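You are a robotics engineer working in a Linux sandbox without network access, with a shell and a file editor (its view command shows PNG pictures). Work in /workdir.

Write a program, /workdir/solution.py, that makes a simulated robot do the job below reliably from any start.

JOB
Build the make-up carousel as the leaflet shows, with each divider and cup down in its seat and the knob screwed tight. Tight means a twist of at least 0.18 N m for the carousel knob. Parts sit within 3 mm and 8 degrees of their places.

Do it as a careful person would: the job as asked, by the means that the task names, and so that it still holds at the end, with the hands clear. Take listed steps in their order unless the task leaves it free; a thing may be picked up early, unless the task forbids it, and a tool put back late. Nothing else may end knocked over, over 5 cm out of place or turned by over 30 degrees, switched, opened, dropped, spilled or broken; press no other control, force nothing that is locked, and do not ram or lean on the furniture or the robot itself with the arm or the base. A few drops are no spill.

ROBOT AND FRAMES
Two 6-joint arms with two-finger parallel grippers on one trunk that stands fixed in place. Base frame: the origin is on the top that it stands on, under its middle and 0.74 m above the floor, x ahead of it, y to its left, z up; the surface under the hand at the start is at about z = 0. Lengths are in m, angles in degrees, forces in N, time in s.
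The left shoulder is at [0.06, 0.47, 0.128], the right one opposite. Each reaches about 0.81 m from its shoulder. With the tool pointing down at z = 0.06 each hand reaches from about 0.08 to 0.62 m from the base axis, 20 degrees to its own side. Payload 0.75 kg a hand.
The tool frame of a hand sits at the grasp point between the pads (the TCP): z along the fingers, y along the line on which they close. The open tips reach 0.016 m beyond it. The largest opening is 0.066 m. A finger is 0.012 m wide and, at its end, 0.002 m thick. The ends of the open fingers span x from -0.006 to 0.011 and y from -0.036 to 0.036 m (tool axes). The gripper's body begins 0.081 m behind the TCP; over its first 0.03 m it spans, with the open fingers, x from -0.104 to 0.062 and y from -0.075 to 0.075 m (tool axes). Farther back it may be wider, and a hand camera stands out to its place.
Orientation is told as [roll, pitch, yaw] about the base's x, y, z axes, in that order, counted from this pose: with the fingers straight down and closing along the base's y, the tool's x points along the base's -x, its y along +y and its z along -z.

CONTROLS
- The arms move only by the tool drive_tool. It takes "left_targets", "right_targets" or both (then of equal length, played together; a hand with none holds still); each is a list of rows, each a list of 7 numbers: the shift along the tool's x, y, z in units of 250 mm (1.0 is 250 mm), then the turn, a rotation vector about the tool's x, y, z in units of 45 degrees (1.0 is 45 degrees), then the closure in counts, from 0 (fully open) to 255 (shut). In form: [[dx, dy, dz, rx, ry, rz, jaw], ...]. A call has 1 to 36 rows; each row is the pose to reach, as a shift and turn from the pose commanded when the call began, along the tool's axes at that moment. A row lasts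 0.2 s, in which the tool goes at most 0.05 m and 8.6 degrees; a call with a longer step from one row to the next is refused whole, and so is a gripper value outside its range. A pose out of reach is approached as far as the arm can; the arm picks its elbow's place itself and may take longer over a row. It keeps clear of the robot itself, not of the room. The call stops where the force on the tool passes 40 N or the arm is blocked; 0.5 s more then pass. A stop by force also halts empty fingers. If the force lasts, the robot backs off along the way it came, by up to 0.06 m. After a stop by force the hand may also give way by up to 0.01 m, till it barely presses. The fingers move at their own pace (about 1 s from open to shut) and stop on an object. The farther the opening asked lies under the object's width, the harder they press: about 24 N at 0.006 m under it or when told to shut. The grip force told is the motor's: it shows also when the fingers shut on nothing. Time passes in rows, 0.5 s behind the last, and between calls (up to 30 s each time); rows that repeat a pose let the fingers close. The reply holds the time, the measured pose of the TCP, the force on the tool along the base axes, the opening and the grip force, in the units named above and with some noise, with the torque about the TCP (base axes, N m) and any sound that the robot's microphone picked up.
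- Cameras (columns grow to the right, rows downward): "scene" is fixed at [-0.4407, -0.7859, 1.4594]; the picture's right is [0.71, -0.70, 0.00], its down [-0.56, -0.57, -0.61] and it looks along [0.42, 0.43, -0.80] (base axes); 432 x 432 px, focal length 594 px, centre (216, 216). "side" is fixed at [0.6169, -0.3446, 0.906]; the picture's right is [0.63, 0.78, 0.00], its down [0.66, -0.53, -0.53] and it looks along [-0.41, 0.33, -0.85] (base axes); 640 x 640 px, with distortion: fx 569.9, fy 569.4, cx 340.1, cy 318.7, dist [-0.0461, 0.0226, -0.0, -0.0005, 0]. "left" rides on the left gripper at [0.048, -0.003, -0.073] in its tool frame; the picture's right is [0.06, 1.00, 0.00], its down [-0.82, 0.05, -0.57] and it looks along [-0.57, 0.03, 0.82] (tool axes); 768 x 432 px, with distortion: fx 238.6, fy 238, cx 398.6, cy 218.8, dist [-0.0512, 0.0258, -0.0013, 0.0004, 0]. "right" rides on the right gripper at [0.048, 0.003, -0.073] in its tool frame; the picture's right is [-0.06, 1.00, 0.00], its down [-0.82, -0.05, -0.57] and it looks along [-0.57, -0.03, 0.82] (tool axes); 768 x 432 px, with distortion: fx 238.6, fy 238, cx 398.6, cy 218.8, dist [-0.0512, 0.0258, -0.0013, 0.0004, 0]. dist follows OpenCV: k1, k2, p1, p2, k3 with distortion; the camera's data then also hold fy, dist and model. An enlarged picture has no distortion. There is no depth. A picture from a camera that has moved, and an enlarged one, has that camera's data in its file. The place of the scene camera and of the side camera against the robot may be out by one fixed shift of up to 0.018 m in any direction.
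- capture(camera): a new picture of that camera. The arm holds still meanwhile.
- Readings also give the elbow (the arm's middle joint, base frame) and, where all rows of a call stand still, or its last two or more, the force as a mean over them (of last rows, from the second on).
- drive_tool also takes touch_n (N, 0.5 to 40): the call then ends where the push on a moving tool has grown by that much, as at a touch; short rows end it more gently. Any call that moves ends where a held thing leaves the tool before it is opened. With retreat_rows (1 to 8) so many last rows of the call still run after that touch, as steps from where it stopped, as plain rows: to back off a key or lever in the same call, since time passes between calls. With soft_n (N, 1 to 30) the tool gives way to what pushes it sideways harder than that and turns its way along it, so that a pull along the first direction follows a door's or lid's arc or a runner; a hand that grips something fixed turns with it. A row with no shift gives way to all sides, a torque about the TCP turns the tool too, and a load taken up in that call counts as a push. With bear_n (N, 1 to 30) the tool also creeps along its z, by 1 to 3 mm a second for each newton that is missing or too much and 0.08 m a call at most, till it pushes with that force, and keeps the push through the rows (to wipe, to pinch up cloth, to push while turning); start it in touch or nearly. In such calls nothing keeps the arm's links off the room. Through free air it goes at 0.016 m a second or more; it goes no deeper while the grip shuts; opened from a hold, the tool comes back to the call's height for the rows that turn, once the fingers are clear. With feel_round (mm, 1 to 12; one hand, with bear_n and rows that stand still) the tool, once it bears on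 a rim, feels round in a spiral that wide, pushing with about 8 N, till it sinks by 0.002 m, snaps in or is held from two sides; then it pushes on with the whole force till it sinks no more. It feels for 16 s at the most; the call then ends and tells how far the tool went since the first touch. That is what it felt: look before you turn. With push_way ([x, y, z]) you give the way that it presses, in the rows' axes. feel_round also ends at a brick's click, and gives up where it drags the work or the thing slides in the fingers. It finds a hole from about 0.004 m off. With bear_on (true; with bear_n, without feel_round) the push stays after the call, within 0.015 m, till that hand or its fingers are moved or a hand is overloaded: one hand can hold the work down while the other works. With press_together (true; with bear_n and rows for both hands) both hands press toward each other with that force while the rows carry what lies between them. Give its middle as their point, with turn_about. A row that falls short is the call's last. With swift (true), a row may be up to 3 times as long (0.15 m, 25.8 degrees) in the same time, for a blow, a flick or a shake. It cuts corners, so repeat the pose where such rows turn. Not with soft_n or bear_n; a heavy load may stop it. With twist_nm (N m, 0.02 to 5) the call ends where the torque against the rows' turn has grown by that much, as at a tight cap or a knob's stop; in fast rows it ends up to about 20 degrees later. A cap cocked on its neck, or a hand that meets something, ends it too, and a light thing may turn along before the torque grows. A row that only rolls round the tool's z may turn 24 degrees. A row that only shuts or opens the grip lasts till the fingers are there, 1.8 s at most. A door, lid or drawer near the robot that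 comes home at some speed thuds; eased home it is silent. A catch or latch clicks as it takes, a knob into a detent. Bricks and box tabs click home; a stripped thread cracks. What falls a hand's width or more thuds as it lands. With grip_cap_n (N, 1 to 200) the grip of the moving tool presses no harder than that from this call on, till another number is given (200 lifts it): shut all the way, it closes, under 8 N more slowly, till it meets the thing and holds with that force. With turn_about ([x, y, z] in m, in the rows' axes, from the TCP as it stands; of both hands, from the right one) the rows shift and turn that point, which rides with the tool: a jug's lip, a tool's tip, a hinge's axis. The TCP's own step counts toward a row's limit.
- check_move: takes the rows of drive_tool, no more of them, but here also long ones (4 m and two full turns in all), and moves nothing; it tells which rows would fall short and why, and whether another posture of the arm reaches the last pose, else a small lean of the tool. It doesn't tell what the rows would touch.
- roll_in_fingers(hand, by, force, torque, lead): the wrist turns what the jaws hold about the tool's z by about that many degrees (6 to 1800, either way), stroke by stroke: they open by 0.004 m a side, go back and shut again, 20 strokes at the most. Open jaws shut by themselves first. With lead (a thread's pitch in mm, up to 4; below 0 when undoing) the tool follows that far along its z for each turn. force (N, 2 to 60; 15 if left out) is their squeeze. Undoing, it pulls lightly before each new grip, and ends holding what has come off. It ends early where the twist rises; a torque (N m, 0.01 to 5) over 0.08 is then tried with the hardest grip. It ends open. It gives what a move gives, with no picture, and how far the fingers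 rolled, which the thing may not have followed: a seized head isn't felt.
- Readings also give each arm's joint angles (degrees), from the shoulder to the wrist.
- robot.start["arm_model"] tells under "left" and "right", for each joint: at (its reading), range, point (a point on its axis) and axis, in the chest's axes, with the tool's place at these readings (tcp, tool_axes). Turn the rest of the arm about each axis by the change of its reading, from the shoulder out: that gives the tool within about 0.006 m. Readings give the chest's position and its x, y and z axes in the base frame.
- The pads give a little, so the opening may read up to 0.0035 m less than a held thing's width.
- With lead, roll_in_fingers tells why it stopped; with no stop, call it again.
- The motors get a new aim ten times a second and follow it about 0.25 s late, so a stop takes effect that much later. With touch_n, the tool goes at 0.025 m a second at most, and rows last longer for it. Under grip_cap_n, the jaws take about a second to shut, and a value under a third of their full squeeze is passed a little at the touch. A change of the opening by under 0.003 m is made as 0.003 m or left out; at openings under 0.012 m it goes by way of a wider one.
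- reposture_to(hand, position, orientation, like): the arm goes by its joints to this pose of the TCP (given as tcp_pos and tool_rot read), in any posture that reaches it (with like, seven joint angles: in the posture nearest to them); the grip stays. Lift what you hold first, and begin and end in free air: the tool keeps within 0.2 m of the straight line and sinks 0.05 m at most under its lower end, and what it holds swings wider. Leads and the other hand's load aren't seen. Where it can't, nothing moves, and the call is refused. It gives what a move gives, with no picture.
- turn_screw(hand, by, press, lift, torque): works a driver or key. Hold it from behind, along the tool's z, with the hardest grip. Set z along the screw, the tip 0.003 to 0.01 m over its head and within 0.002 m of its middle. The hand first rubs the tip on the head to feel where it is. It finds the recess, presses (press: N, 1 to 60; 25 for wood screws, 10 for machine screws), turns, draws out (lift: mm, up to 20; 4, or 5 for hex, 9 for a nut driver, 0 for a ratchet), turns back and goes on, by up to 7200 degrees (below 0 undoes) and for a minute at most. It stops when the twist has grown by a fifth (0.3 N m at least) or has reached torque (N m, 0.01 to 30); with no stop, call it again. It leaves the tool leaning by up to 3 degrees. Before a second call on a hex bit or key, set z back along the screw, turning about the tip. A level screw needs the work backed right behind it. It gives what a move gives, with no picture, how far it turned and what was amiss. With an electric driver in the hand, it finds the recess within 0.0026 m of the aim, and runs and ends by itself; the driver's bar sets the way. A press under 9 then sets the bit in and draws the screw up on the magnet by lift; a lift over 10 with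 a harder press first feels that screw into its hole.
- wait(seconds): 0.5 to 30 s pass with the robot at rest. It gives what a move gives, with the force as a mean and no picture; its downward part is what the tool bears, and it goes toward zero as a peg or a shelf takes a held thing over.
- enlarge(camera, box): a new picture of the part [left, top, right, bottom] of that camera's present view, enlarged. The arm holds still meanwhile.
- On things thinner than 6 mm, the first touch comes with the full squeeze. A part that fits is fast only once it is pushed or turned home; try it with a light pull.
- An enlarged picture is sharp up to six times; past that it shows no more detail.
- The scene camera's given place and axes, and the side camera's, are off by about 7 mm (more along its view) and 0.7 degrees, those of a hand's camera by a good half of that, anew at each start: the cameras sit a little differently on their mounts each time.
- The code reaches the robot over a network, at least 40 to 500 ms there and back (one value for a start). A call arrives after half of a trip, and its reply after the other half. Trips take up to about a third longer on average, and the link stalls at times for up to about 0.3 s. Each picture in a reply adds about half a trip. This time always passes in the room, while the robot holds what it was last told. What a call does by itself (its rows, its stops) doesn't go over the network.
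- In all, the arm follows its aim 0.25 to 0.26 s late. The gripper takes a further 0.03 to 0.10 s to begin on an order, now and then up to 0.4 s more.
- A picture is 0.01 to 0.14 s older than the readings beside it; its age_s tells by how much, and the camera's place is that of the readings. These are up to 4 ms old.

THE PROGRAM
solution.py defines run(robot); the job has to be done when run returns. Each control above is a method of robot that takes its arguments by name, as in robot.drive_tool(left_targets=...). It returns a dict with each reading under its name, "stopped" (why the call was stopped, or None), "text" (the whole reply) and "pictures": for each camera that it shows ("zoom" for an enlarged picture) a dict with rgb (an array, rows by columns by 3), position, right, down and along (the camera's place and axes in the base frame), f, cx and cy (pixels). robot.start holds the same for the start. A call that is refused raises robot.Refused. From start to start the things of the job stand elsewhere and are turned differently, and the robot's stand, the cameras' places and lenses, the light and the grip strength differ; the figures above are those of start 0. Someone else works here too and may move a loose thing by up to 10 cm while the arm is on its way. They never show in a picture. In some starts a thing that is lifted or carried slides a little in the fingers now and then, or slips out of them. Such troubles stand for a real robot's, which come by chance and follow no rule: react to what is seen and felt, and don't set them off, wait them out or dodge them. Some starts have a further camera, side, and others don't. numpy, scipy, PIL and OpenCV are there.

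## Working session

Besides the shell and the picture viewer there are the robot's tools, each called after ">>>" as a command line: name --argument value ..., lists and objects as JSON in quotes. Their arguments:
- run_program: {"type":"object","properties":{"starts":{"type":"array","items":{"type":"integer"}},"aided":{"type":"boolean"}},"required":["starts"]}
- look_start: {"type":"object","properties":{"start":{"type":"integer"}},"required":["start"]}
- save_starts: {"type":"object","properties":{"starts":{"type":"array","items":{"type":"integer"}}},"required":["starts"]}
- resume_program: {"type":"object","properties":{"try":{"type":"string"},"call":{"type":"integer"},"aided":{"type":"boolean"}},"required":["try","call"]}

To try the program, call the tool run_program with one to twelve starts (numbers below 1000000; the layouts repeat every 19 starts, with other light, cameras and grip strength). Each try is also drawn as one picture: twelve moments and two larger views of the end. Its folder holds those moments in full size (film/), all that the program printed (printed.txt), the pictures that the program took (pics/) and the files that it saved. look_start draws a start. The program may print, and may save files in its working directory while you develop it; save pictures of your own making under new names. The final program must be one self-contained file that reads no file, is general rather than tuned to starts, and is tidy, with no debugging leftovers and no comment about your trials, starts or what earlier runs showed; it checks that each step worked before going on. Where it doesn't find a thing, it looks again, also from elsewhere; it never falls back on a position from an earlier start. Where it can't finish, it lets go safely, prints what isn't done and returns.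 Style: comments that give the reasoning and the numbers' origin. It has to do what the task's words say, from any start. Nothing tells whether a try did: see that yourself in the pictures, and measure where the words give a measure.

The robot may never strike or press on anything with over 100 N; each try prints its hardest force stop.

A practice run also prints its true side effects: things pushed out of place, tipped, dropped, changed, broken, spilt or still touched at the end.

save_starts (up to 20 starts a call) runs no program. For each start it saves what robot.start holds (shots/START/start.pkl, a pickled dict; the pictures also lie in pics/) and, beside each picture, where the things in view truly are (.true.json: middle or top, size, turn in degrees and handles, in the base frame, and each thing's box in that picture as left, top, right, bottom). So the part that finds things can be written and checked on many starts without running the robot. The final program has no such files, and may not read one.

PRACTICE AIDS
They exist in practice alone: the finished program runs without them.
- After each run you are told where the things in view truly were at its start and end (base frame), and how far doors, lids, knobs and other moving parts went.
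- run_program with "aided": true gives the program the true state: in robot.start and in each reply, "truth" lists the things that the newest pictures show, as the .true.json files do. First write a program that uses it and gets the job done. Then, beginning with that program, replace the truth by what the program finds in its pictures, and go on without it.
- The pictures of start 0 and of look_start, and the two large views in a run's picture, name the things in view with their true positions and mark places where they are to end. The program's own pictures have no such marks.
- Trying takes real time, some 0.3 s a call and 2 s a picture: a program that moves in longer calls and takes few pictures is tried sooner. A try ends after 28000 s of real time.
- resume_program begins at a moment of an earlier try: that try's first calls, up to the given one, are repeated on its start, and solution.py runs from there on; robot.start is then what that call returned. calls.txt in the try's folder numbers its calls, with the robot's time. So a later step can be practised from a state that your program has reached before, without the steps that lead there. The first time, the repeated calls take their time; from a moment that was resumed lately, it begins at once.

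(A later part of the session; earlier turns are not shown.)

```bash
cd /workdir; cat src/6_arm.py
```

```text
# ---------------------------------------------------------------------------
# Moving an arm
# ---------------------------------------------------------------------------

# Within the joints' ranges, and away from a straight elbow or wrist, where control is poor.
JOINT_LOW = np.array([-170, -85, 20, -130, 14, -165]) * DEG
JOINT_HIGH = np.array([170, 78, 156, 130, 122, 165]) * DEG
ROW_SHIFT, ROW_TURN = 22.0, 4.5 * DEG  # under half a row's limit, leaving room for the lead
PEG_TOP = BOARD + 10                   # the pegs and rails on the boards
OVER_SMALL_PARTS = BOARD + 64
# How far each joint stays behind its aim for friction, measured in slow moves to and fro.
FRICTION = np.array([0.1, 0.5, 0.25, 0.1, 0.15, 0.1]) * DEG
TOUCH = 7.5  # N upward; going down through free air, friction alone reads up to 5 N
POLE = np.array([(45 * np.cos(a), 45 * np.sin(a), z)
                 for a in np.arange(-4, 5) * 22 * DEG for z in range(0, 420, 15)])


class Trouble(Exception):
    """A step went wrong in a way that calls for a fresh look and another go."""


def read_pose(reply, side):
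    rotation = Rotation.from_euler('xyz', reply[side + '_tool_rot'], degrees=True).as_matrix()
    return pose(1000 * np.array(reply[side + '_tcp_pos']), rotation) @ FINGERS_DOWN


def distance_between(A, B):
    """The shift and the turn from one pose to another, as two magnitudes."""
    v = to_vector(inv(A) @ B)
    return norm(v[:3]), norm(v[3:])


def margin(q):
    """How far the joints are from the nearest of their limits."""
    return min((q - JOINT_LOW).min(), (JOINT_HIGH - q).min())


class Arm:
    """One arm. Its joint angles q are those that the motors read; tool poses are the true ones."""

    def __init__(self, scene, robot, side):
        self.scene, self.robot, self.side = scene, robot, side
        self.shoulder = pose(SHOULDER[side])
        self.command = read_pose(robot.start, side)
        self.mount = inv(self.command) @ camera_pose(robot.start['pictures'][side])
        self.lens = robot.start['pictures'][side]
        # The errors to learn: the base's seat, the joints' zeros and the camera's mount, sized by
        # the robot's description, and a small rest that changes with the posture.
        self.base = Frame(scene, None, self.shoulder, spread(4, 1.5, 0.4, 0.1))
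        self.joints = Joints(scene, self.base, np.array([1.3, 0.6, 0.6, 3.5, 1.2, 4]) * DEG)
        self.tool = Frame(scene, self.joints, IDENTITY, spread(0.25, 0.25, 0.08, 0.08))
        self.camera = Frame(scene, self.tool, self.mount, spread(3.5, 3.5, 0.45, 0.45))
        self.jaw, self.held = 0, None
        self.read(robot.start)
        self.last_seen = self.wanted = self.q
        self.lead = self.bias = np.zeros(6)
        scene.arms.append(self)

    @property
    def q(self):
        return self.joints.q

    def read(self, reply):
        self.joints.set(inverse(inv(self.shoulder) @ read_pose(reply, self.side)))
        self.gap = 1000 * reply[self.side + '_finger_gap']

    def pose_at(self, q):
        return self.base.T @ forward(q + self.joints.offsets) @ self.tool.T

    def solve(self, T):
        return inverse(inv(self.base.T) @ T @ inv(self.tool.T)) - self.joints.offsets

    def heading(self, point):
        """The direction from the shoulder to a point."""
        return bearing(point - self.shoulder[:3, 3])

    def drive(self, aims, **options):
        """Sends tool poses, as the motors count them, as rows. True if they all ran."""
        for first in range(0, len(aims), 36):
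            chunk = aims[first:first + 36]
            rows = [(to_vector(inv(self.command) @ T) / np.repeat([250, 45 * DEG], 3)).tolist()
                    + [self.jaw] for T in chunk]
            self.reply = self.robot.drive_tool(**{self.side + '_targets': rows}, **options)
            self.command = chunk[-1]
            for arm in self.scene.arms:
                arm.read(self.reply)
            if self.reply['stopped'] or any('out of reach' in key for key in self.reply):
                self.command, self.wanted = read_pose(self.reply, self.side), self.q
                self.lead = self.bias = np.zeros(6)
                return False
        return True

    def follow(self, path, **options):
        """Goes through joint positions, leading each joint by its friction and its past error.

        False if it ends early at the twist that the options ask for.
        """
        aims = []
        for q in path:
            far, wide = distance_between(forward(self.wanted), forward(q))
            count = int(max(far / ROW_SHIFT, wide / ROW_TURN, abs(q - self.wanted).max() / ROW_TURN))
            # The lead swings over gradually: a joint that hardly has to move must not be jerked.
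            self.lead = np.clip(self.lead + 4 * (q - self.wanted), -FRICTION, FRICTION)
            aims += [self.shoulder @ forward(between + self.lead + self.bias)
                     for between in np.linspace(self.wanted, q, count + 2)[1:]]
            self.wanted = q
        # After a long way the arm needs two more rows to come to rest.
        through = self.drive(aims + aims[-1:] * 2 * (len(aims) > 1), **options)
        if self.held and not self.grips(self.held):
            raise Trouble(f'the {self.held.kind} has slipped out')
        if not through and 'torque' not in str(self.reply['stopped']):
            raise Trouble(f'the {self.side} arm stopped: {self.reply["stopped"]}')
        if not self.touches():
            self.bias = np.clip(self.bias + 0.5 * (self.wanted - self.q), -1.5 * DEG, 1.5 * DEG)
        return through

    def grips(self, part):
        return self.gap > 0.4 * GRIPS[part.kind][0]

    def error(self):
        """How far the load, or else the TCP, is from where it was sent."""
        point = self.held.T[:3, 3] if self.held else np.zeros(3)
        return apply(self.tool.place(), point) - apply(self.aim(), point)

    def touches(self):
        return self.reply[self.side + '_force'][2] > TOUCH

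    def aim(self):
        """The tool pose that the arm was last sent to."""
        return self.pose_at(self.wanted)

    def line(self, T, start=None, step=15):
        """Joint positions on the straight way to the tool pose T."""
        start = self.aim() if start is None else start
        way = to_vector(inv(start) @ T)
        count = 1 + int(max(norm(way[:3]) / step, norm(way[3:]) / (3 * DEG)))
        return [self.solve(start @ from_vector(way * k / count)) for k in range(1, count + 1)]

    def go(self, T):
        self.follow(self.line(T))

    def creep(self, T, step):
        """Goes down to T in short steps, each correcting the last. False at a touch."""
        for q in self.line(T, step=step):
            self.follow([q])
            if self.touches() or self.error()[2] > 6:
                return False
        return True

    def settle(self, T, within):
        """Corrects until the readings are within so many mm of T, sideways."""
        for _ in range(6):
            self.go(T)
            if norm(self.error()[:2]) < within:
                break

    def open_to(self, gap):
        """The fingers' counts run from 0 at the full opening to 255 when shut."""
        self.jaw = float(np.clip(255 * (1 - gap / OPEN), 0, 255))
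        self.drive([self.command] * 2)

    def obstacles(self, but=(), other_hand=True):
        """Points on all that this hand must stay clear of."""
        points = [apply(part.place(), part.shape.cloud)
                  for part in self.scene.known(but=[self.held, *but])]
        for other in self.scene.arms:
            if other is not self and other_hand:
                points += [apply(other.tool.place(), body.corners + offset)
                           for body, offset in hand_bodies(other.gap)]
        return np.vstack(points + self.scene.snags + [POLE])

    def clearance(self, T, points, gap, load=None, floor=PEG_TOP):
        """The least distance of the hand at T, and of its load, from points and surroundings.

        A lower floor than the pegs' tops counts for the fingers alone. The leaflet rises from
        x = 500 and leans away from the robot.
        """
        points = apply(inv(T), points)
        points = points[norm(points - [0, 0, -50], axis=1) < (240 if load else 160)]
        least = 40.0
        for body, offset in hand_bodies(gap):
            x, _, z = apply(T, body.corners + offset).T
            least = min(least, z.min() - (floor if offset.any() else max(floor, PEG_TOP)),
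                        (510 + 0.4 * z - x).min(), body.distance(points - offset).min(initial=40))
        if load:
            hull = load.shape.hull
            least = min(least, apply(T @ load.T, hull.corners)[:, 2].min() - floor,
                        hull.distance(apply(inv(load.T), points)).min(initial=least))
        return least

    def raised(self, q, height):
        """The posture q with the tool lifted to `height`, drawn in as far as the reach asks."""
        T = self.pose_at(q)
        T[2, 3] = max(T[2, 3], height)
        inward = self.shoulder[:2, 3] - T[:2, 3]
        while self.solve(T)[2] < min(q[2], 28 * DEG) - 1e-3:
            T[:2, 3] += 3 * inward / norm(inward)
        return self.solve(T)

    def travel(self, T):
        """Goes to T: up, across and down, no higher than it takes to pass 15 mm clear of all."""
        points, goal = self.obstacles(), self.solve(T)

        def room(q):
            return self.clearance(self.pose_at(q), points, self.gap, self.held)

        wanted = min(15, room(self.q) - 2, room(goal) - 2)
        lowest, best = min(self.aim()[2, 3], T[2, 3]), (-np.inf, None)
        if norm(self.aim()[:2, 3] - T[:2, 3]) > 40:  # small parts may have been moved unseen
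            lowest = max(lowest, OVER_SMALL_PARTS + (TIP if self.held is None else 60))
        for height in lowest + np.arange(0, 260, 20):
            above_start, above_goal = self.raised(self.wanted, height), self.raised(goal, height)
            count = 2 + int(abs(above_goal - above_start).max() / (2.2 * DEG))
            across = list(np.linspace(above_start, above_goal, count))
            path = (self.line(self.pose_at(above_start)) + across[1:]
                    + self.line(T, self.pose_at(above_goal)))
            # Only near its ends may the way be as narrow as it is there.
            spare = np.inf
            for k, q in enumerate(path):
                spare = min(spare, room(q) - min(15, wanted + 4 * min(k, len(path) - 1 - k)))
                if spare < best[0]:
                    break
            best = max(best, (spare, path), key=lambda option: option[0])
            if spare >= 0:
                break
        self.follow(best[1])

    def look(self, points=None):
        """A picture, enlarged to what it takes to show these points, or all above the fingers."""
        box = np.array([[96.0, 0], [700, 340]])
        if points is not None:
            seen = apply(inv(self.camera.place()), points)
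            flat = seen[:, :2] / np.maximum(seen[:, 2:], 10)
            flat = flat * (1 + self.lens['dist'][0] * np.minimum((flat**2).sum(1), 1))[:, None]
            pixels = np.clip(flat * self.lens['f'] + [self.lens['cx'], self.lens['cy']],
                             0, [768, 432])
            # The picture comes back as 16 : 9, and sharp up to six times.
            rows = np.clip(max(np.ptp(pixels, axis=0) * [9 / 16, 1]) + 12, 80, 432)
            half = np.array([8 / 9, 0.5]) * rows
            middle = np.clip((pixels.min(0) + pixels.max(0)) / 2, half, [768, 432] - half)
            box = np.array([middle - half, middle + half])
        reply = self.robot.enlarge(camera=self.side, box=box.round().astype(int).ravel().tolist())
        picture = reply['pictures']['zoom']
        self.arrive(inverse(inv(self.shoulder) @ camera_pose(picture) @ inv(self.mount)))
        return View(self, picture)

    def arrive(self, q):
        """Sets the posture of a picture. The unmodelled rest fades over some 25 degrees of it."""
        kept = np.exp(-norm(q - self.last_seen) / (25 * DEG))
        self.joints.set(q)
        self.last_seen = q
        self.tool.T = from_vector(kept * to_vector(self.tool.T))
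        self.scene.covariance[self.tool.slots] *= kept
        self.scene.covariance[:, self.tool.slots] *= kept
        self.tool.loosen(self.tool.sigma * np.sqrt(1 - kept**2))

    def attitude(self, point, swing, tilt):
        """A tool orientation, swung from the direction to the point and tilted outward."""
        return turn('z', self.heading(point) + swing) @ turn('y', -tilt) @ FINGERS_DOWN

    def viewpoint(self, point, distance, swing=0.0, tilt=15 * DEG, floor=PEG_TOP):
        """A free pose near the given one from which the point shows well clear of the fingers."""
        points = self.obstacles()
        # The part of the picture above the fingertips lies about 12 degrees off the tool's z.
        sight = np.array([-np.sin(12 * DEG), 0, np.cos(12 * DEG)])
        changes = itertools.product((0, 30, 60, 110), (0, 20, -20, 45, -45), (0, 10, -10, 20, 35))
        for farther, aside, flatter in sorted(changes, key=lambda c: c[0] + abs(c[1]) + abs(c[2])):
            T = self.attitude(point, swing + aside * DEG, tilt + flatter * DEG)
            T[:3, 3] = point - T[:3, :3] @ (sight * (distance + farther) + self.mount[:3, 3])
            if (margin(self.solve(T)) > 0
                    and self.clearance(T, points, self.gap, self.held, floor) > 18):
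                return T
        return None
```

```bash
cd /workdir; cat src/3_filter.py src/4_vision.py src/5_view.py
```

```text
# ---------------------------------------------------------------------------
# What is where: one Kalman filter over the arms' errors and all parts' poses
# ---------------------------------------------------------------------------

class Scene:
    """Holds the frames, six unknowns each, and their joint covariance."""

    def __init__(self):
        self.frames, self.parts, self.arms = [], [], []
        self.snags = []  # points at which a finger has met something unseen
        self.covariance = np.zeros((0, 0))

    def enlist(self, frame):
        self.frames.append(frame)
        self.covariance = np.pad(self.covariance, (0, 6))
        return slice(len(self.covariance) - 6, len(self.covariance))

    def known(self, but=()):
        return [part for part in self.parts if part.T is not None and part not in but]

    def relative(self, frame, other):
        """The pose of `other` in `frame`, and how the unknowns move it, in its own axes."""
        (A, moves_a), (B, moves_b) = frame.locate(), other.locate()
        return inv(A) @ B, adjoint(inv(B)) @ (moves_b - moves_a)

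    def expect(self, camera, part):
        T, H = self.relative(camera, part)
        return T, H @ self.covariance @ H.T

    def update(self, camera, part, T, A, b, limit=np.inf):
        """Takes in the equations A x = b of a fit at T, unless they surprise beyond `limit`."""
        expected, H = self.relative(camera, part)
        PH = self.covariance @ H.T
        damping = inv(np.eye(6) + A @ H @ PH)
        push = damping @ (b + A @ to_vector(inv(expected) @ T))
        if push @ H @ PH @ push > limit:
            return False
        step = PH @ push
        self.covariance -= PH @ damping @ A @ PH.T
        self.covariance = (self.covariance + self.covariance.T) / 2
        for frame in self.frames:
            if frame.T is not None:
                frame.nudge(step[frame.slots])
        return True


class Frame:
    """A pose T in a parent frame (None for the room), with its uncertainty in the scene."""

    def __init__(self, scene, parent, T, sigma):
        self.scene, self.slots = scene, scene.enlist(self)
        self.reset(parent, T, sigma)

    def reset(self, parent, T, sigma):
        """Forgets what was known of this frame."""
        self.parent, self.T, self.sigma = parent, T, sigma
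        self.scene.covariance[self.slots] = self.scene.covariance[:, self.slots] = 0
        self.loosen(sigma)

    def loosen(self, sigma):
        self.scene.covariance[self.slots, self.slots] += np.diag(sigma**2)

    def nudge(self, step):
        self.T = self.T @ from_vector(step)

    def place(self):
        """The pose in the room."""
        return self.T if self.parent is None else self.parent.place() @ self.T

    def locate(self):
        """The pose in the room, and the small motion that each unknown gives it."""
        if self.parent is None:
            T, moves = self.T, np.zeros((6, len(self.scene.covariance)))
        else:
            T, moves = self.parent.locate()
            T = T @ self.T
        moves[:, self.slots] = adjoint(T)
        return T, moves


class Joints(Frame):
    """The arm from shoulder to tool. Its unknowns are the offsets of the six joints' readings."""

    def __init__(self, scene, base, sigma):
        super().__init__(scene, base, IDENTITY, sigma)
        self.offsets = self.q = np.zeros(6)

    def set(self, q):
        self.q, self.T = q, forward(q + self.offsets)

    def nudge(self, step):
        self.offsets = self.offsets + step
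        self.set(self.q)

    def locate(self):
        base, moves = self.parent.locate()
        frames = joint_frames(self.q + self.offsets)
        moves[:, self.slots] = np.transpose([adjoint(base @ T)[:, 3 + 'xyz'.index(axis)]
                                             for T, axis in zip(frames, JOINT_AXES)])
        return base @ self.T, moves


class Part(Frame):
    """A part of the carousel. Its parent is the room, a tool, or the part that it sits on."""

    def __init__(self, scene, kind):
        self.kind, self.shape = kind, SHAPES[kind]
        super().__init__(scene, None, None, np.zeros(6))
        self.trust = 0  # the sum of the scores of its fits
        self.last_place = self.seat = None
        scene.parts.append(self)

    def loosen(self, sigma):
        """A round part's turn about its axis neither shows nor matters, so it stays as it is."""
        super().loosen(sigma if self.shape.symmetry else np.r_[sigma[:5], 0])

    def lose(self):
        self.trust, self.last_place = 0, self.middle()
        self.reset(None, None, np.zeros(6))

    def middle(self):
        return apply(self.place(), self.shape.middle)

    def hand_over(self, parent, sigma):
        """Keeps the part where it is, but ties it to another parent."""
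        self.reset(parent, inv(parent.place()) @ self.place() if parent else self.place(), sigma)


# ---------------------------------------------------------------------------
# Matching a shape's edges with a picture
# ---------------------------------------------------------------------------

# Brightness and two colour differences; the latter count more, as shadows leave them alone.
CHANNELS = np.array([[1 / 3, 1 / 3, 1 / 3], [2, -2, 0], [0, -1.5, 1.5]], np.float32)
CLEAR_EDGE = 0.05  # relative change per pixel of an edge that stands well out of the grain


def camera_pose(picture):
    axes = np.c_[picture['right'], picture['down'], picture['along']]
    return pose(1000 * np.array(picture['position']), Rotation.from_matrix(axes).as_matrix())


class Image:
    """An enlarged picture, which has no distortion. Poses here are in the camera's axes."""

    def __init__(self, picture):
        self.rgb = cv2.GaussianBlur(picture['rgb'].astype(np.float32), (0, 0), 0.7)
        self.f = picture['f']
        self.centre = np.array([picture['cx'], picture['cy']]) - 0.5
        self.size = np.array(self.rgb.shape[1::-1])
        self.cells = {}

    def project(self, points):
        return self.f * points[..., :2] / np.maximum(points[..., 2:], 1) + self.centre

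    def inside(self, pixels, margin=4):
        return ((pixels > margin) & (pixels < self.size - margin)).all(-1)

    def trace(self, samples, T):
        """Each sample's pixel, and the normal of its edge there, pointing to the dark side."""
        points = apply(T, samples[:, 0])
        pixels = self.project(points)
        along, dark = (self.project(points + 0.1 * samples[:, k] @ T[:3, :3].T) - pixels
                       for k in (1, 2))
        normals = along[:, ::-1] * [1, -1] / (norm(along, axis=1)[:, None] + 1e-9)
        return pixels, normals * np.where((normals * dark).sum(1) < 0, -1, 1)[:, None]

    def find_edges(self, samples, T, reach):
        """Per sample: the edge found within `reach` px, its normal, offset and clearness (0..1)."""
        pixels, normals = self.trace(samples, T)
        steps = np.arange(-reach - 1, reach + 1.1, 0.5)
        across = pixels[:, None] + steps[:, None] * normals[:, None]
        profile = 0
        for k in (-1.5, 0, 1.5):
            at = (across + k * normals[:, None, ::-1] * [1, -1]).astype(np.float32)
            profile += cv2.remap(self.rgb, at, None, cv2.INTER_LINEAR,
                                 borderMode=cv2.BORDER_REPLICATE) / 3
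        slope = (profile[:, 2:] - profile[:, :-2]) / (profile.mean(1, keepdims=True) + 12)
        slope, steps = slope @ CHANNELS.T, steps[1:-1]
        slope[samples[:, 2].any(1)[:, None] & (slope[..., 0] > 0), 0] = 0
        strength = norm(slope, axis=2)
        before, here, after = strength[:, :-2], strength[:, 1:-1], strength[:, 2:]
        peaks = here * ((here > before) & (here >= after))
        best = (np.sqrt(peaks) * np.exp(-0.85 * (steps[1:-1] / reach)**2)).argmax(1)
        a, b, c, peak = (v[np.arange(len(best)), best] for v in (before, here, after, peaks))
        offset = steps[best + 1] + 0.25 * (a - c) / np.minimum(a - 2 * b + c, -1e-6) * (peak > 0)
        clear = np.clip((peak / CLEAR_EDGE - 0.25) / 0.75, 0, 1)
        return pixels + offset[:, None] * normals, normals, offset, clear

    def equations(self, points, edges, T, tolerance):
        """The normal equations A x = b for the motion x that lays the points on their edges."""
        found, normals, _, clear = edges
        seen = apply(T, points)
        miss = ((found - self.project(seen)) * normals).sum(1)
        pull = np.c_[normals, -(normals * seen[:, :2]).sum(1) / seen[:, 2]] * self.f / seen[:, 2:]
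        pull = pull @ T[:3, :3]
        J = np.c_[pull, np.cross(points, pull)]
        weighted = J.T * clear / (1 + (miss / tolerance)**2)**2
        return weighted @ J, weighted @ miss

    def fit(self, samples, T, expected, information, reaches):
        """Moves the pose T onto the picture's edges, held weakly to the `expected` pose."""
        for reach in reaches:
            edges = self.find_edges(samples, T, reach)
            for _ in range(3):
                A, b = self.equations(samples[:, 0], edges, T, reach / 2)
                trust = min(1, 3 / reach)**2  # far matches are often the wrong edge
                b = trust * b + information @ to_vector(inv(T) @ expected)
                T = T @ from_vector(np.linalg.solve(trust * A + information, b))
        return T

    def support(self, samples, T):
        """The share of the samples that lie on an edge of the picture."""
        _, _, offset, clear = self.find_edges(samples, T, 3)
        return np.mean(clear * np.exp(-(offset / 1.3)**2))

    def directions(self):
        """For eight directions of the normal: how clear an edge of that direction is, per pixel."""
        level = cv2.blur(self.rgb, (9, 9)) + 12
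        dx, dy = ((cv2.Sobel(self.rgb, -1, *order, scale=1 / 8) / level) @ CHANNELS.T
                  for order in ((1, 0), (0, 1)))
        cos2, sin2 = (cv2.GaussianBlur(v.sum(2), (0, 0), 1) for v in (dx**2 - dy**2, 2 * dx * dy))
        energy = np.hypot(cos2, sin2) + 1e-9
        clear = np.clip(np.sqrt(energy) / CLEAR_EDGE - 0.3, 0, 1)
        return [clear * np.maximum((cos2 * np.cos(a) + sin2 * np.sin(a)) / energy, 0)**2
                for a in np.arange(8, dtype=np.float32) * np.float32(np.pi / 4)]

    def coarse(self, cell):
        """The same in cells of so many pixels, which forgives an edge for being a cell off."""
        if cell not in self.cells:
            kernel = np.ones((cell + 1, cell + 1))
            self.cells[cell] = np.array([
                cv2.GaussianBlur(cv2.dilate(layer, kernel)[::cell, ::cell], (0, 0), 0.6)
                for layer in self.directions])
        return self.cells[cell]

    def slide(self, samples, T, cell, reach):
        """Shifts the samples' outline by up to `reach` px: the best match, and the pose for it."""
        layers = self.coarse(cell)
        pixels, normals = self.trace(samples[::1 + len(samples) // 150], T)
        layer = np.round(np.arctan2(normals[:, 1], normals[:, 0]) * 8 / np.pi).astype(int) % 8
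        steps = np.arange(-int(reach / cell + 1), int(reach / cell + 1) + 1)
        columns, rows = (np.clip(np.round(pixels[:, k, None] / cell).astype(int) + steps,
                                 0, layers.shape[2 - k] - 1) for k in (0, 1))
        match = layers[layer[:, None, None], rows[:, :, None], columns[:, None, :]].mean(0)
        row, column = np.unravel_index(match.argmax(), match.shape)
        depth = apply(T, samples[:, 0].mean(0))[2]
        return match[row, column], shift(*steps[[column, row]] * cell * depth / self.f) @ T


# ---------------------------------------------------------------------------
# Following and finding parts in a hand camera's picture
# ---------------------------------------------------------------------------

BOARD = 6.0        # thickness of the boards that most parts stand on
GOOD_FIT = 0.55    # a right fit has 0.7 to 0.95 of its samples on edges, a wrong one under 0.5
SURE_FIT = 0.68
SURPRISE = 40      # chi-square (6 degrees of freedom) beyond which a part has moved
SHAPE_SLACK, MOVED = spread(0.4, 0.4, 0.3, 0.3), spread(5, 5, 5, 5)
# Fixed random directions, to try a fit from several sides of an uncertain pose.
SCATTER = np.random.default_rng(0).normal(size=(24, 6))


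def colour_mask(rgb, colour):
    """Grey, cream and wood lie on one line of hues; pink and green lie off it, gold beyond."""
    level = np.log(rgb + 6)
    yellow = level[..., 1] - level[..., 2]
    red = level[..., 0] - level[..., 1] - yellow / 2
    if colour == 'pink':
        return (red > 0.13) & (yellow < 0.3)
    if colour == 'green':
        return (red < -0.13) & (level[..., 1] > level[..., 0] + 0.05)
    if colour == 'gold':
        return yellow > 0.56
    return (abs(red) < 0.13) & (yellow < (0.25 if colour == 'dark' else 0.36))


def resting(shape, T):
    """T moved so that the part lies on z = 0, with its middle over the origin."""
    x, y, _ = apply(T, shape.middle)
    return shift(-x, -y, -apply(T, shape.cloud)[:, 2].min()) @ T


@functools.cache
def rest_poses(kind):
    """The ways in which a part may lie: upright, leaning on a board's edge, or fallen over."""
    shape = SHAPES[kind]
    period = 360 // shape.symmetry if shape.symmetry else 1
    attitudes = [(0, 0, yaw) for yaw in range(0, period, 15)]
    if shape.radius < 30:
        attitudes += itertools.product(range(0, 360, 60), [15], range(0, period, 23))
    fallen = {'sleeve': (180, 90, 68), 'cup': (360, 90), 'knob': (360, 76), 'dish': (90, 180)}
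    span, *tilts = fallen.get(kind, (0,))
    attitudes += itertools.product(range(0, span, 18), tilts, [0])
    poses = [turn('z', way * DEG) @ turn('y', tilt * DEG) @ turn('z', yaw * DEG)
             for way, tilt, yaw in attitudes]
    if kind == 'divider':
        poses += [turn('z', yaw * DEG) @ turn('x', 90 * DEG) for yaw in range(0, 180, 15)]
    return [resting(shape, T) for T in poses]


def in_work_area(points):
    """The stretch of table before the robot and short of the leaflet, which shows parts too."""
    return (points[..., 0] > 0) & (points[..., 0] < 520) & (abs(points[..., 1]) < 560)


class View(Image):
    """A picture of an arm's camera. It must be used up before that arm moves on."""

    def __init__(self, arm, picture):
        super().__init__(picture)
        self.arm, self.scene, self.camera = arm, arm.scene, arm.camera
        self.masks = {}

    def unobstructed(self, points, own=None):
        """Which points show: in the picture, and behind no hand and no part but `own`."""
        free = self.inside(self.project(points)) & (points[:, 2] > 20)
        to_camera = inv(self.camera.place())
        rays = points / norm(points, axis=1)[:, None]
        for part in self.scene.known(but=[own]):
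            T = to_camera @ part.place()
            middle = apply(T, part.shape.middle)
            near = free & (norm(np.cross(rays, middle), axis=1) < part.shape.reach)
            if near.any():
                free[near] = ~part.shape.hides(apply(inv(T), points[near]), inv(T)[:3, 3])
        for arm in self.scene.arms:
            T = inv(to_camera @ arm.tool.place())
            bodies = finger_bodies(arm.gap) if arm is self.arm else hand_bodies(arm.gap)
            for body, offset in bodies:
                free &= ~body.hides(apply(T, points) - offset, T[:3, 3] - offset, grow=0.7)
        return free

    def visible(self, shape, T, own=None):
        samples, place = shape.samples(inv(T)[:3, 3]), self.camera.place() @ T
        if shape is SHAPES['divider'] and place[2, 3] < 20 and lean(place) < 30 * DEG:
            samples = samples[samples[:, 0, 2] > 10]  # the rails on its board hide the rest
        return samples[self.unobstructed(apply(T, samples[:, 0]), own)]

    def coverage(self, shape, T, own=None):
        """The share of the part's near side that nothing else hides."""
        return self.unobstructed(apply(T, shape.samples(inv(T)[:3, 3])[:, 0]), own).mean()

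    def colour_share(self, shape, T):
        """How much of the part's visible surface has the part's colour."""
        eye, mask = inv(T)[:3, 3], self.mask(shape.colour)
        if shape.colour == 'cream':
            heights = apply(self.camera.place() @ T, shape.cloud)[:, 2]
            points = shape.cloud[heights > heights.max() - 4]
            mask = cv2.dilate(mask.astype(np.uint8), np.ones((5, 5)))
        else:
            points = 0.85 * shape.cloud[::1 + len(shape.cloud) // 120] + 0.15 * shape.middle
            points = points[shape.hides(eye + 1.5 * (points - eye), eye, grow=0)]
        points = apply(T, points)
        points = points[self.unobstructed(points * (1 - 5 / norm(eye)))]
        columns, rows = self.project(points).round().astype(int).T
        return mask[rows, columns].sum() / (len(points) + 1)

    def mask(self, colour):
        if colour not in self.masks:
            self.masks[colour] = colour_mask(self.rgb, colour)
            if colour == 'cream':  # facing up, it has far more blue than table or wood round it
                blue = self.rgb[..., 2]
                half = int(np.clip(10 * self.f / self.camera.place()[2, 3], 10, 40))
                around = cv2.medianBlur(blue[::4, ::4].astype(np.uint8), 2 * half + 1)
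                self.masks[colour] &= blue > 1.22 * cv2.resize(around, self.size) + 3
        return self.masks[colour]

    def scale(self, shape, T):
        """Pixels per mm at the part."""
        return self.f / max(apply(T, shape.middle)[2], 40)

    def refine(self, shape, T, expected, covariance, reach, own=None):
        """Fits from T, narrowing down from `reach` px. Gives a score (0..1) and the pose."""
        information = inv(covariance)
        for reaches in [reach * 0.65**k for k in range(8) if reach * 0.65**k > 3.5], [3, 2], None:
            samples = self.visible(shape, T, own)
            if len(samples) < 20:
                return 0, T
            if reaches is not None:
                T = self.fit(samples, T, expected, information, reaches)
        # A few samples match by chance more easily than many.
        return self.support(samples, T) * len(samples) / (len(samples) + 8), T

    def match(self, part, expected, covariance):
        """The best fit of a part near its expected pose."""
        shape = part.shape
        samples = self.visible(shape, expected, part)
        if len(samples) < 20:
            return None, expected
        poses = [expected @ from_vector(v) for v in SCATTER @ np.linalg.cholesky(covariance).T]
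        pixels = self.project(np.array([apply(T, samples[:, 0]) for T in poses]))
        doubt = np.sqrt(pixels.var(0).sum(1).mean())
        cell = int(np.clip(doubt / 5, 1, 6))
        slid = sorted((self.slide(samples, T, cell, min(2 * doubt, 14 * cell))
                       for T in [expected] + poses), key=lambda result: -result[0])
        fits = [self.refine(shape, T, expected, covariance, reach, part)
                for T, reach in [(expected, min(2 + 2 * doubt, 10)), (slid[0][1], 3 + 3 * cell)]
                + [(T, 2 + 2 * cell) for _, T in slid[1:3]]]

        def merit(result):
            miss = to_vector(inv(expected) @ result[1])
            return result[0] - 0.002 * miss @ np.linalg.solve(covariance, miss)
        return max(fits, key=merit)

    def measure(self, part, T):
        """The equations of the fit at T, weakened for errors that all its samples share."""
        samples = self.visible(part.shape, T, part)
        A, b = self.equations(samples[:, 0], self.find_edges(samples, T, 2), T, 1)
        # The shapes are good to 0.15 mm. An error in size reads as one in distance.
        size = np.sqrt(samples[:, 0].var(0).sum())
        depth = inv(T)[:3, 3] * 0.1 / size
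        shared = np.diag(np.r_[np.full(3, 0.15), np.full(3, 0.1 / size + 0.03 * DEG)]**2)
        shared[:3, :3] += np.outer(depth, depth)
        weaken = inv(np.eye(6) + A @ shared)
        return T, weaken @ A, weaken @ b

    def track(self, part):
        """Updates a known part. True: seen. False: not where it should be. None: out of sight."""
        expected, covariance = self.scene.expect(self.camera, part)
        score, T = self.match(part, expected, covariance + np.diag(SHAPE_SLACK**2))
        if score is None:
            return None
        # A middling fit may be partly on the wrong edges, or the part has slid. A wider search
        # meets more false fits, the more so with few samples, and has to be clearly better. For a
        # held part it is left to the camera on that hand, which sees it close up.
        if score < SURE_FIT and part.parent not in (arm.tool for arm in self.scene.arms
                                                    if arm is not self.arm):
            wide = 0, expected
            for _ in range(2):
                again = self.match(part, wide[1], covariance + np.diag(MOVED**2))
                wide = again if (again[0] or 0) > wide[0] else wide
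            samples = len(self.visible(part.shape, wide[1], part))
            if wide[0] > max(score, GOOD_FIT) + 0.05 + 3 / (samples + 1):
                score, T = wide
        if score > GOOD_FIT:
            self.take(part, T, score)
        return score > GOOD_FIT

    def take(self, part, T, score):
        self.measurement = self.measure(part, T)
        self.surprised = not self.scene.update(self.camera, part, *self.measurement, SURPRISE)
        if self.surprised:
            part.loosen(MOVED)
            self.scene.update(self.camera, part, *self.measurement)
        part.trust += score

    def seeds(self, shape, count):
        """Places in the room, at the part's height, that show its colour and edges all round."""
        camera = self.camera.place()
        pixels = np.mgrid[4:self.size[0]:4, 4:self.size[1]:4].reshape(2, -1).T
        rays = np.c_[(pixels - self.centre) / self.f, np.ones(len(pixels))]
        height = min(shape.height / 2, 20) + BOARD / 2
        depth = (camera[2, 3] - height) / np.maximum(-rays @ camera[2, :3], 0.3)
        places = apply(camera, rays * depth[:, None])
        radius = shape.radius * self.f / depth

        def window_mean(layer, size):
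            total = cv2.integral(layer.astype(np.float32))
            (x0, y0), (x1, y1) = (np.clip(pixels + side * size[:, None], 0, self.size).astype(int).T
                                  for side in (-1, 1))
            return (total[y1, x1] - total[y0, x1] - total[y1, x0] + total[y0, x0]) / (2 * size)**2

        edges = [window_mean(layer, 1.4 * radius) * radius for layer in self.directions]
        cornered = np.minimum(edges[:4], edges[4:]).max(0)
        coloured = window_mean(self.mask(shape.colour), 0.7 * radius)
        coloured *= 3 if shape.colour == 'cream' else 1  # only its narrow top face counts
        promise = coloured * np.minimum(cornered, 1.2) * (coloured > 0.25) * in_work_area(places)
        hopeful = np.flatnonzero(promise > 0.1)
        hopeful = hopeful[self.unobstructed((rays * depth[:, None])[hopeful])]
        found = []
        while len(hopeful) and len(found) < count:
            found.append(places[hopeful[promise[hopeful].argmax()]])
            hopeful = hopeful[norm(places[hopeful] - found[-1], axis=1) > shape.radius]
        return found

    def search(self, kind):
        """The fits of a whole part lying in any way anywhere in the picture, best first."""
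        shape, to_camera = SHAPES[kind], inv(self.camera.place())
        guesses = []
        for x, y, _ in self.seeds(shape, 3 if shape.radius > 50 else 20):
            here = []
            for rest in rest_poses(kind):
                T = to_camera @ shift(x, y, BOARD / 2) @ rest
                radius = shape.radius * self.scale(shape, T)
                cell = int(np.clip(round(radius / 14), 1, 10))
                here.append((*self.slide(shape.samples(inv(T)[:3, 3]), T, cell, 0.8 * radius), cell))
            guesses += sorted(here, key=lambda guess: -guess[0])[:3]

        def credit(T):
            return min(1, self.colour_share(shape, T) / 0.6) * min(1, self.coverage(shape, T) / 0.8)

        fits = []
        for _, T, cell in sorted(guesses, key=lambda guess: -guess[0] * credit(guess[1]))[:24]:
            score, T = self.refine(shape, T, T, np.diag(spread(8, 8, 8, 10)**2), 3 + 2.5 * cell)
            fits.append((score * credit(T), T))
        return sorted(fits, key=lambda fit: -fit[0])
```

```bash
cd /workdir; cat src/7_job.py src/8_build.py
```

```text
# ---------------------------------------------------------------------------
# Getting to know the arms and the table
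# ---------------------------------------------------------------------------

KIT = {'foot': 1, 'turntable': 1, 'cup tray': 1, 'cup': 4, 'dish': 1, 'knob': 1, 'divider': 4,
       'ring': 1, 'sleeve': 2}
POST_TOP = 170.0  # nothing on the table is higher, so above it a hand may move unseeing
UNSURE = spread(8, 5, 10, 10)
CONFIRMED = 1.1   # the trust in a part that has fitted in two pictures
# Pictures of these spots, each some 300 mm across, cover the work area.
SPOTS = [(200, -330), (150, -130), (300, -200), (440, -90), (300, -20),
         (430, 90), (260, 130), (220, 250), (220, 380), (400, -380), (400, 380), (110, 100)]


class Bench:
    """Both arms and all parts: finds the parts, and keeps track of them."""

    def __init__(self, robot):
        self.robot, self.scene = robot, Scene()
        self.left, self.right = (Arm(self.scene, robot, side) for side in ('left', 'right'))
        self.kit = {kind: [Part(self.scene, kind) for _ in range(count)]
                    for kind, count in KIT.items()}
        self.foot, self.turntable, self.tray, self.dish, self.knob = (
            self.kit[kind][0] for kind in ('foot', 'turntable', 'cup tray', 'dish', 'knob'))

    def park(self, arm):
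        home = shift(300, 0.72 * arm.shoulder[1, 3], 260)
        if norm(arm.tool.place()[:3, 3] - home[:3, 3]) > 20:
            arm.travel(home @ arm.attitude(home[:3, 3], 0, 10 * DEG))

    def outline(self, camera, parts):
        """Points that bound these parts, with room for how unsure they are from this camera."""
        points = []
        for part in parts:
            doubt = 2.5 * np.sqrt(np.diag(self.scene.expect(camera, part)[1])[:3].max()) + 3
            corners = part.shape.hull.corners
            outward = corners - part.shape.middle
            points.append(apply(part.place(),
                                corners + doubt * outward / norm(outward, axis=1)[:, None]))
        return np.concatenate(points)

    def other(self, arm):
        return self.right if arm is self.left else self.left

    def nearer(self, point):
        return self.left if point[1] > 0 else self.right

    def fits_in(self, shape, T):
        """Could a part be at T: down on the table or a board, and not inside another part?"""
        middle = apply(T, shape.middle)
        apart = all(part.shape.hull.distance(apply(inv(part.place()), [middle]))[0] > 7
                    and shape.hull.distance(apply(inv(T), [part.middle()]))[0] > 7
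                    for part in self.scene.known())
        return apart and in_work_area(middle) and abs(apply(T, shape.cloud)[:, 2].min() - 3) < 25

    def discover(self, view, kind):
        """Seeks parts of a kind all over the picture. Better fits oust unconfirmed ones."""
        if min(part.trust for part in self.kit[kind]) > CONFIRMED:
            return
        for score, T in view.search(kind):
            part, place = min(self.kit[kind], key=lambda part: part.trust), view.camera.place() @ T
            if score > max(part.trust, GOOD_FIT + 0.05) and self.fits_in(part.shape, place):
                part.reset(None, place, UNSURE)
                part.trust = 0
                view.take(part, T, score)

    def calibrate(self, arm, part):
        """Learns the arm's errors from several sides of a big part that lies level on a board."""
        side = np.sign(arm.shoulder[1, 3])
        for x, y in 2 * [(370, 260), (330, 130), (330, 380), (220, 260), (430, 200)]:
            arm.travel(arm.viewpoint(np.array([x, side * y, 0]), 400, floor=POST_TOP))
            view = arm.look()
            self.discover(view, part.kind)
            if part.T is not None:
                if self.circle(arm, part, [(arm.q, view.measurement)]):
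                    return
                part.lose()
        raise Trouble(f'the {part.kind} is not to be found')

    def circle(self, arm, part, log):
        """Adds views from all round to the log. False if the part has been moved meanwhile."""
        side = np.sign(arm.shoulder[1, 3])
        for swing, tilt in (0, 5), (45, 20), (-45, 10), (-30, 35), (75, 5), (10, 40), (-75, 20):
            self.replay(arm, part, log)
            T = arm.viewpoint(apply(part.place(), [0, 0, 25]), 300, side * swing * DEG, tilt * DEG,
                              floor=POST_TOP - 15)
            if T is not None:
                arm.travel(T)
                view = arm.look(self.outline(arm.camera, [part]))
                if not view.track(part) or view.surprised:
                    return False
                log.append((arm.q, view.measurement))
        self.replay(arm, part, log)
        return True

    def replay(self, arm, part, log):
        """Errors of several degrees are not small: the filter starts over from its best guess."""
        now = arm.q
        for _ in range(2):
            for frame in arm.base, arm.joints, arm.tool, arm.camera:
                frame.reset(frame.parent, frame.T, frame.sigma)
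            level = shift(*part.T[:2, 3], BOARD) @ turn('z', bearing(part.T[:, 0]))
            part.reset(None, level, spread(50, 0.2, 0.05, 20))
            for q, measurement in log:
                arm.arrive(q)
                self.scene.update(arm.camera, part, *measurement)
        arm.arrive(now)

    def scan(self, spot, swing, distance):
        """Looks down at a spot: checks the loose parts that show there, and seeks lost ones."""
        arm = self.nearer(spot)
        self.park(self.other(arm))
        T = arm.viewpoint(spot, distance, swing, 5 * DEG, floor=90)
        if T is None:
            return
        arm.travel(T)
        view = arm.look(spot + 0.45 * distance * np.r_[np.eye(3)[:2], -np.eye(3)[:2]])
        for part in self.scene.known():
            shown = view.coverage(part.shape, self.scene.expect(arm.camera, part)[0], part)
            if part.parent is None and shown > 0.6 and not view.track(part) and shown > 0.8:
                part.lose()
        for kind in KIT:
            self.discover(view, kind)

    def survey(self):
        """Goes on till every part is found and has been seen a second time, from elsewhere."""
        def doubtful():
            return [part for part in self.scene.parts if part.trust < CONFIRMED]

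        for swing in np.array([0, 45, -45, 20, -20]) * DEG:
            for spot in [part.last_place for part in doubtful() if part.last_place is not None]:
                self.scan(spot * [1, 1, 0], swing, 300)
            for x, y in SPOTS:
                if min(part.trust for part in self.scene.parts) < GOOD_FIT + 0.15:
                    self.scan(np.array([x, y, 0]), swing, 300)
            for aside in np.array([50, -50]) * DEG:
                for part in doubtful():
                    if 0 < part.trust < CONFIRMED:
                        self.scan(part.middle(), swing + aside, 230)
            if not doubtful():
                return
        raise Trouble('not found: ' + ', '.join(sorted({part.kind for part in doubtful()})))


# ---------------------------------------------------------------------------
# Picking parts up and seating them
# ---------------------------------------------------------------------------

# Where a part is held: its width there, the height on its axis, and how far the tips go past that.
GRIPS = {'ring': (42, 5.3, 1), 'turntable': (12, 115, 4), 'sleeve': (22, 25, 4),
         'divider': (4, 48, 5), 'cup tray': (22, 12, 3), 'cup': (32, 35, 4), 'dish': (22, 10.5, 3),
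         'knob': (30, 23, 10)}
SPARE = 12.0   # by how much the fingers open wider than the part
BACK = 45.0    # the straight stretch before and after a grip
IN_HAND = spread(1, 0.7, 2, 2)
STUD_TIP, POST_END = 146.0, 133.0  # on the turntable


def grip_pose(kind, tilt):
    """The tool's pose in the part's frame, leaning by `tilt` toward the part's -x."""
    _, height, past = GRIPS[kind]
    return shift(z=height) @ turn('y', -tilt) @ FINGERS_DOWN @ shift(z=past - TIP)


def symmetries(shape):
    """The turns that leave a part as it was. Plain cream parts also go in upside down."""
    count = shape.symmetry or 24
    turns = [turn('z', 2 * np.pi * k / count) for k in range(count)]
    over = shift(z=shape.height) @ turn('x', np.pi)
    return turns + [over @ T for T in turns if shape.colour == 'cream']


class Seat:
    """A place T on a parent part.

    Higher than `free` above it, the part can go sideways; from `entry` down it is a close fit.
    """

    def __init__(self, parent, T, free, entry):
        self.parent, self.T, self.free, self.entry = parent, T, free, entry
        self.part = None

    def place(self):
        return self.parent.place() @ self.T

    def miss(self, part):
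        """Where the part's middle is against its place, and how far its axis leans."""
        T = inv(self.place()) @ part.place()
        return apply(T, part.shape.middle) - part.shape.middle, min(lean(T), np.pi - lean(T))

    def holds(self, part):
        """The job's limits of 3 mm and 8 degrees, less the error of seeing."""
        offset, tilt = self.miss(part)
        return norm(offset[:2]) < 2.7 and abs(offset[2]) < 2 and tilt < 6 * DEG


class Fitter(Bench):
    """Puts parts in their seats."""

    def ease(self, arm, poses, points, gap, floor=PEG_TOP):
        """How comfortable these tool poses are: up to about 2, and below 0 if they won't do."""
        joints = [arm.solve(T) for T in poses]
        reach = min(margin(q) for q in joints) / DEG
        if reach < 1.5:
            return -1
        room = min(arm.clearance(T, points, gap, floor=floor) for T in poses)
        if room < 1.5:
            return -1
        twist = abs(joints[0][3]) + abs(joints[0][5]) / 2
        return max(0, min(room, 10) / 10 + min(reach, 14) / 14 - 0.2 * twist)

    def best_pick(self, arm, part, grip):
        """The easiest of the like grips on a part: its ease, and the tool's pose on the part."""
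        points, gap = arm.obstacles(other_hand=False), GRIPS[part.kind][0] + SPARE
        ground = apply(part.place(), part.shape.cloud)[:, 2].min()
        options = []
        for hold in (like @ grip for like in symmetries(part.shape)):
            T = part.place() @ hold
            ease = self.ease(arm, [T, T @ shift(z=-BACK), shift(z=BACK) @ T], points, gap, ground - 1)
            options.append((ease - abs(T[2, 1]), hold))
        return max(options, key=lambda option: option[0])

    def best_seat(self, arm, part, grip, seats):
        """The easiest way to seat a part held by `grip`: its ease, the seat and the part's turn."""
        points, gap = arm.obstacles([part], other_hand=False), GRIPS[part.kind][0] + SPARE
        options = []
        for seat, like in itertools.product(seats, symmetries(part.shape)):
            T = seat.place() @ like @ grip
            poses = [T, T @ shift(z=-BACK), shift(z=seat.free + 15) @ T]
            options.append((self.ease(arm, poses, points, gap, floor=0), seat, like))
        return max(options, key=lambda option: option[0])

    def plan(self, parts, seats):
        """The arm, part and grip that suit best both where the part lies and where it goes."""
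        best = 0, None
        tilts = sorted(range(-60, 61, 10), key=lambda tilt: abs(tilt - 22))
        for tilt, arm in itertools.product(tilts, self.scene.arms):
            grip, weight = grip_pose(parts[0].kind, tilt * DEG), 1 - abs(tilt - 22) / 120
            seating = None
            for part in parts:
                picking, hold = self.best_pick(arm, part, grip)
                if picking * weight > best[0]:
                    seating = seating or self.best_seat(arm, part, grip, seats)
                    best = max(best, (min(picking, seating[0]) * weight, (arm, part, hold)),
                               key=lambda option: option[0])
        return best[1]

    def observe(self, arm, parts):
        view = arm.look(self.outline(arm.camera, parts))
        return [view.track(part) for part in parts]

    def approach(self, arm, part, hold, others=()):
        """Brings the open fingers in along their length, looking as they go."""
        arm.open_to(GRIPS[part.kind][0] + SPARE)
        arm.travel(part.place() @ hold @ shift(z=-BACK))
        for back in 22, 0:
            if not any(self.observe(arm, [*others, part])):
                part.lose()
                raise Trouble(f'the {part.kind} has been moved')
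            if not arm.creep(part.place() @ hold @ shift(z=-back), 8 if back else 3):
                self.scene.snags += [apply(arm.tool.place(), (x, side * (arm.gap / 2 + y), TIP))
                                     for x in (-8, 0, 8) for y in (-2, 6) for side in (1, -1)]
                raise Trouble(f'something is in the way of the grip on the {part.kind}')
        self.observe(arm, [*others, part])
        arm.settle(part.place() @ hold, 1)

    def shut_on(self, arm, part):
        """The pads give, so the opening reads up to 3.5 mm less than the part's width."""
        arm.open_to(0)
        if not (arm.grips(part) and -4.5 < arm.gap - GRIPS[part.kind][0] < 2):
            raise Trouble(f'the fingers missed the {part.kind}')

    def grasp(self, arm, part, hold):
        self.park(self.other(arm))
        self.approach(arm, part, hold)
        self.shut_on(arm, part)
        part.hand_over(arm.tool, IN_HAND)

    def fetch(self, arm, part, hold):
        self.grasp(arm, part, hold)
        arm.held, self.scene.snags = part, []
        arm.go(shift(z=BACK) @ arm.aim())
        self.observe(arm, [part])

    def watch(self, arm):
        """Takes the free hand's camera to where it sees the whole carousel from the side."""
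        if arm.jaw:
            arm.open_to(OPEN)
        T = arm.viewpoint(apply(self.foot.place(), [0, 0, 100]), 310, tilt=35 * DEG)
        if T is not None and distance_between(T, arm.tool.place())[0] > 20:
            arm.travel(T)

    def check(self, part, seat):
        """Both cameras look at a part and at what it goes on."""
        supports = [seat.parent]
        if seat.parent not in (self.foot, self.turntable):
            supports.insert(0, self.turntable)
        supports[0].loosen(spread(0.4, 0.05, 0.2, 2))  # the foot slides, the turntable spins
        for loose in supports[1:] + [part]:
            loose.loosen(spread(0.2, 0.2, 0.4, 0.7))
        return [self.observe(arm, supports + [part])
                for arm in sorted(self.scene.arms, key=lambda arm: arm.held is not part)]

    def insert(self, arm, part, seat, like):
        def goal(height):
            return seat.place() @ shift(z=height) @ like @ inv(part.T)

        arm.travel(goal(seat.free + 20))
        self.watch(self.other(arm))
        self.check(part, seat)
        arm.creep(goal(seat.free + 5), 4)
        for _ in range(4):
            self.check(part, seat)
            arm.creep(goal(seat.entry + 4), 4)
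            arm.settle(goal(seat.entry + 3.5), 0.6)
            if arm.creep(goal(seat.entry - 6), 2):
                self.check(part, seat)
                arm.creep(goal(min(4, seat.entry - 7)), 8)
                arm.creep(goal(-4), 1.5)
            self.check(part, seat)
            if seat.miss(part)[0][2] < 3.5:
                return
            arm.go(goal(seat.entry + 12))
        raise Trouble(f'the {part.kind} does not go in')

    def release(self, arm, part, parent):
        part.hand_over(parent, IN_HAND)
        arm.held = None
        arm.open_to(GRIPS[part.kind][0] + SPARE)
        arm.go(arm.aim() @ shift(z=-BACK))

    def mount(self, kind, seats):
        self.survey()
        loose = [part for part in self.kit[kind] if part.seat is None]
        plan = self.plan([part for part in loose if part.parent] or loose, seats)
        if plan is None:
            raise Trouble(f'no way to seat a {kind}')
        arm, part, hold = plan
        self.fetch(arm, part, hold)
        _, seat, like = self.best_seat(arm, part, inv(part.T), seats)
        self.insert(arm, part, seat, like)
        self.release(arm, part, seat.parent)
        self.check(part, seat)
        if not seat.holds(part):
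            raise Trouble(f'the {part.kind} is not down in its seat')
        seat.part, part.seat = part, seat

    def spin(self, angle):
        """Turns the turntable by its post."""
        turntable, options = self.turntable, []
        way = [turn('z', part) for part in np.linspace(0, angle, 20)]
        for arm in self.scene.arms:
            points = arm.obstacles(other_hand=False)
            for tilt, like in itertools.product((10, 20, 30), symmetries(turntable.shape)):
                hold = like @ grip_pose('turntable', tilt * DEG)
                poses = [turntable.place() @ T @ hold @ shift(z=-back)
                         for T in (way[0], way[10], way[-1]) for back in (0, BACK)]
                if np.ptp([arm.solve(T)[5] for T in poses]) < np.pi:
                    options.append((self.ease(arm, poses[:1] + poses[1::2], points, 24), arm, hold))
        _, arm, hold = max(options, key=lambda option: option[0])
        self.grasp(arm, turntable, hold)
        start = turntable.place()
        arm.follow([arm.solve(start @ T @ inv(start) @ arm.aim()) for T in way])
        self.release(arm, turntable, self.foot)
        self.observe(arm, [turntable])
```

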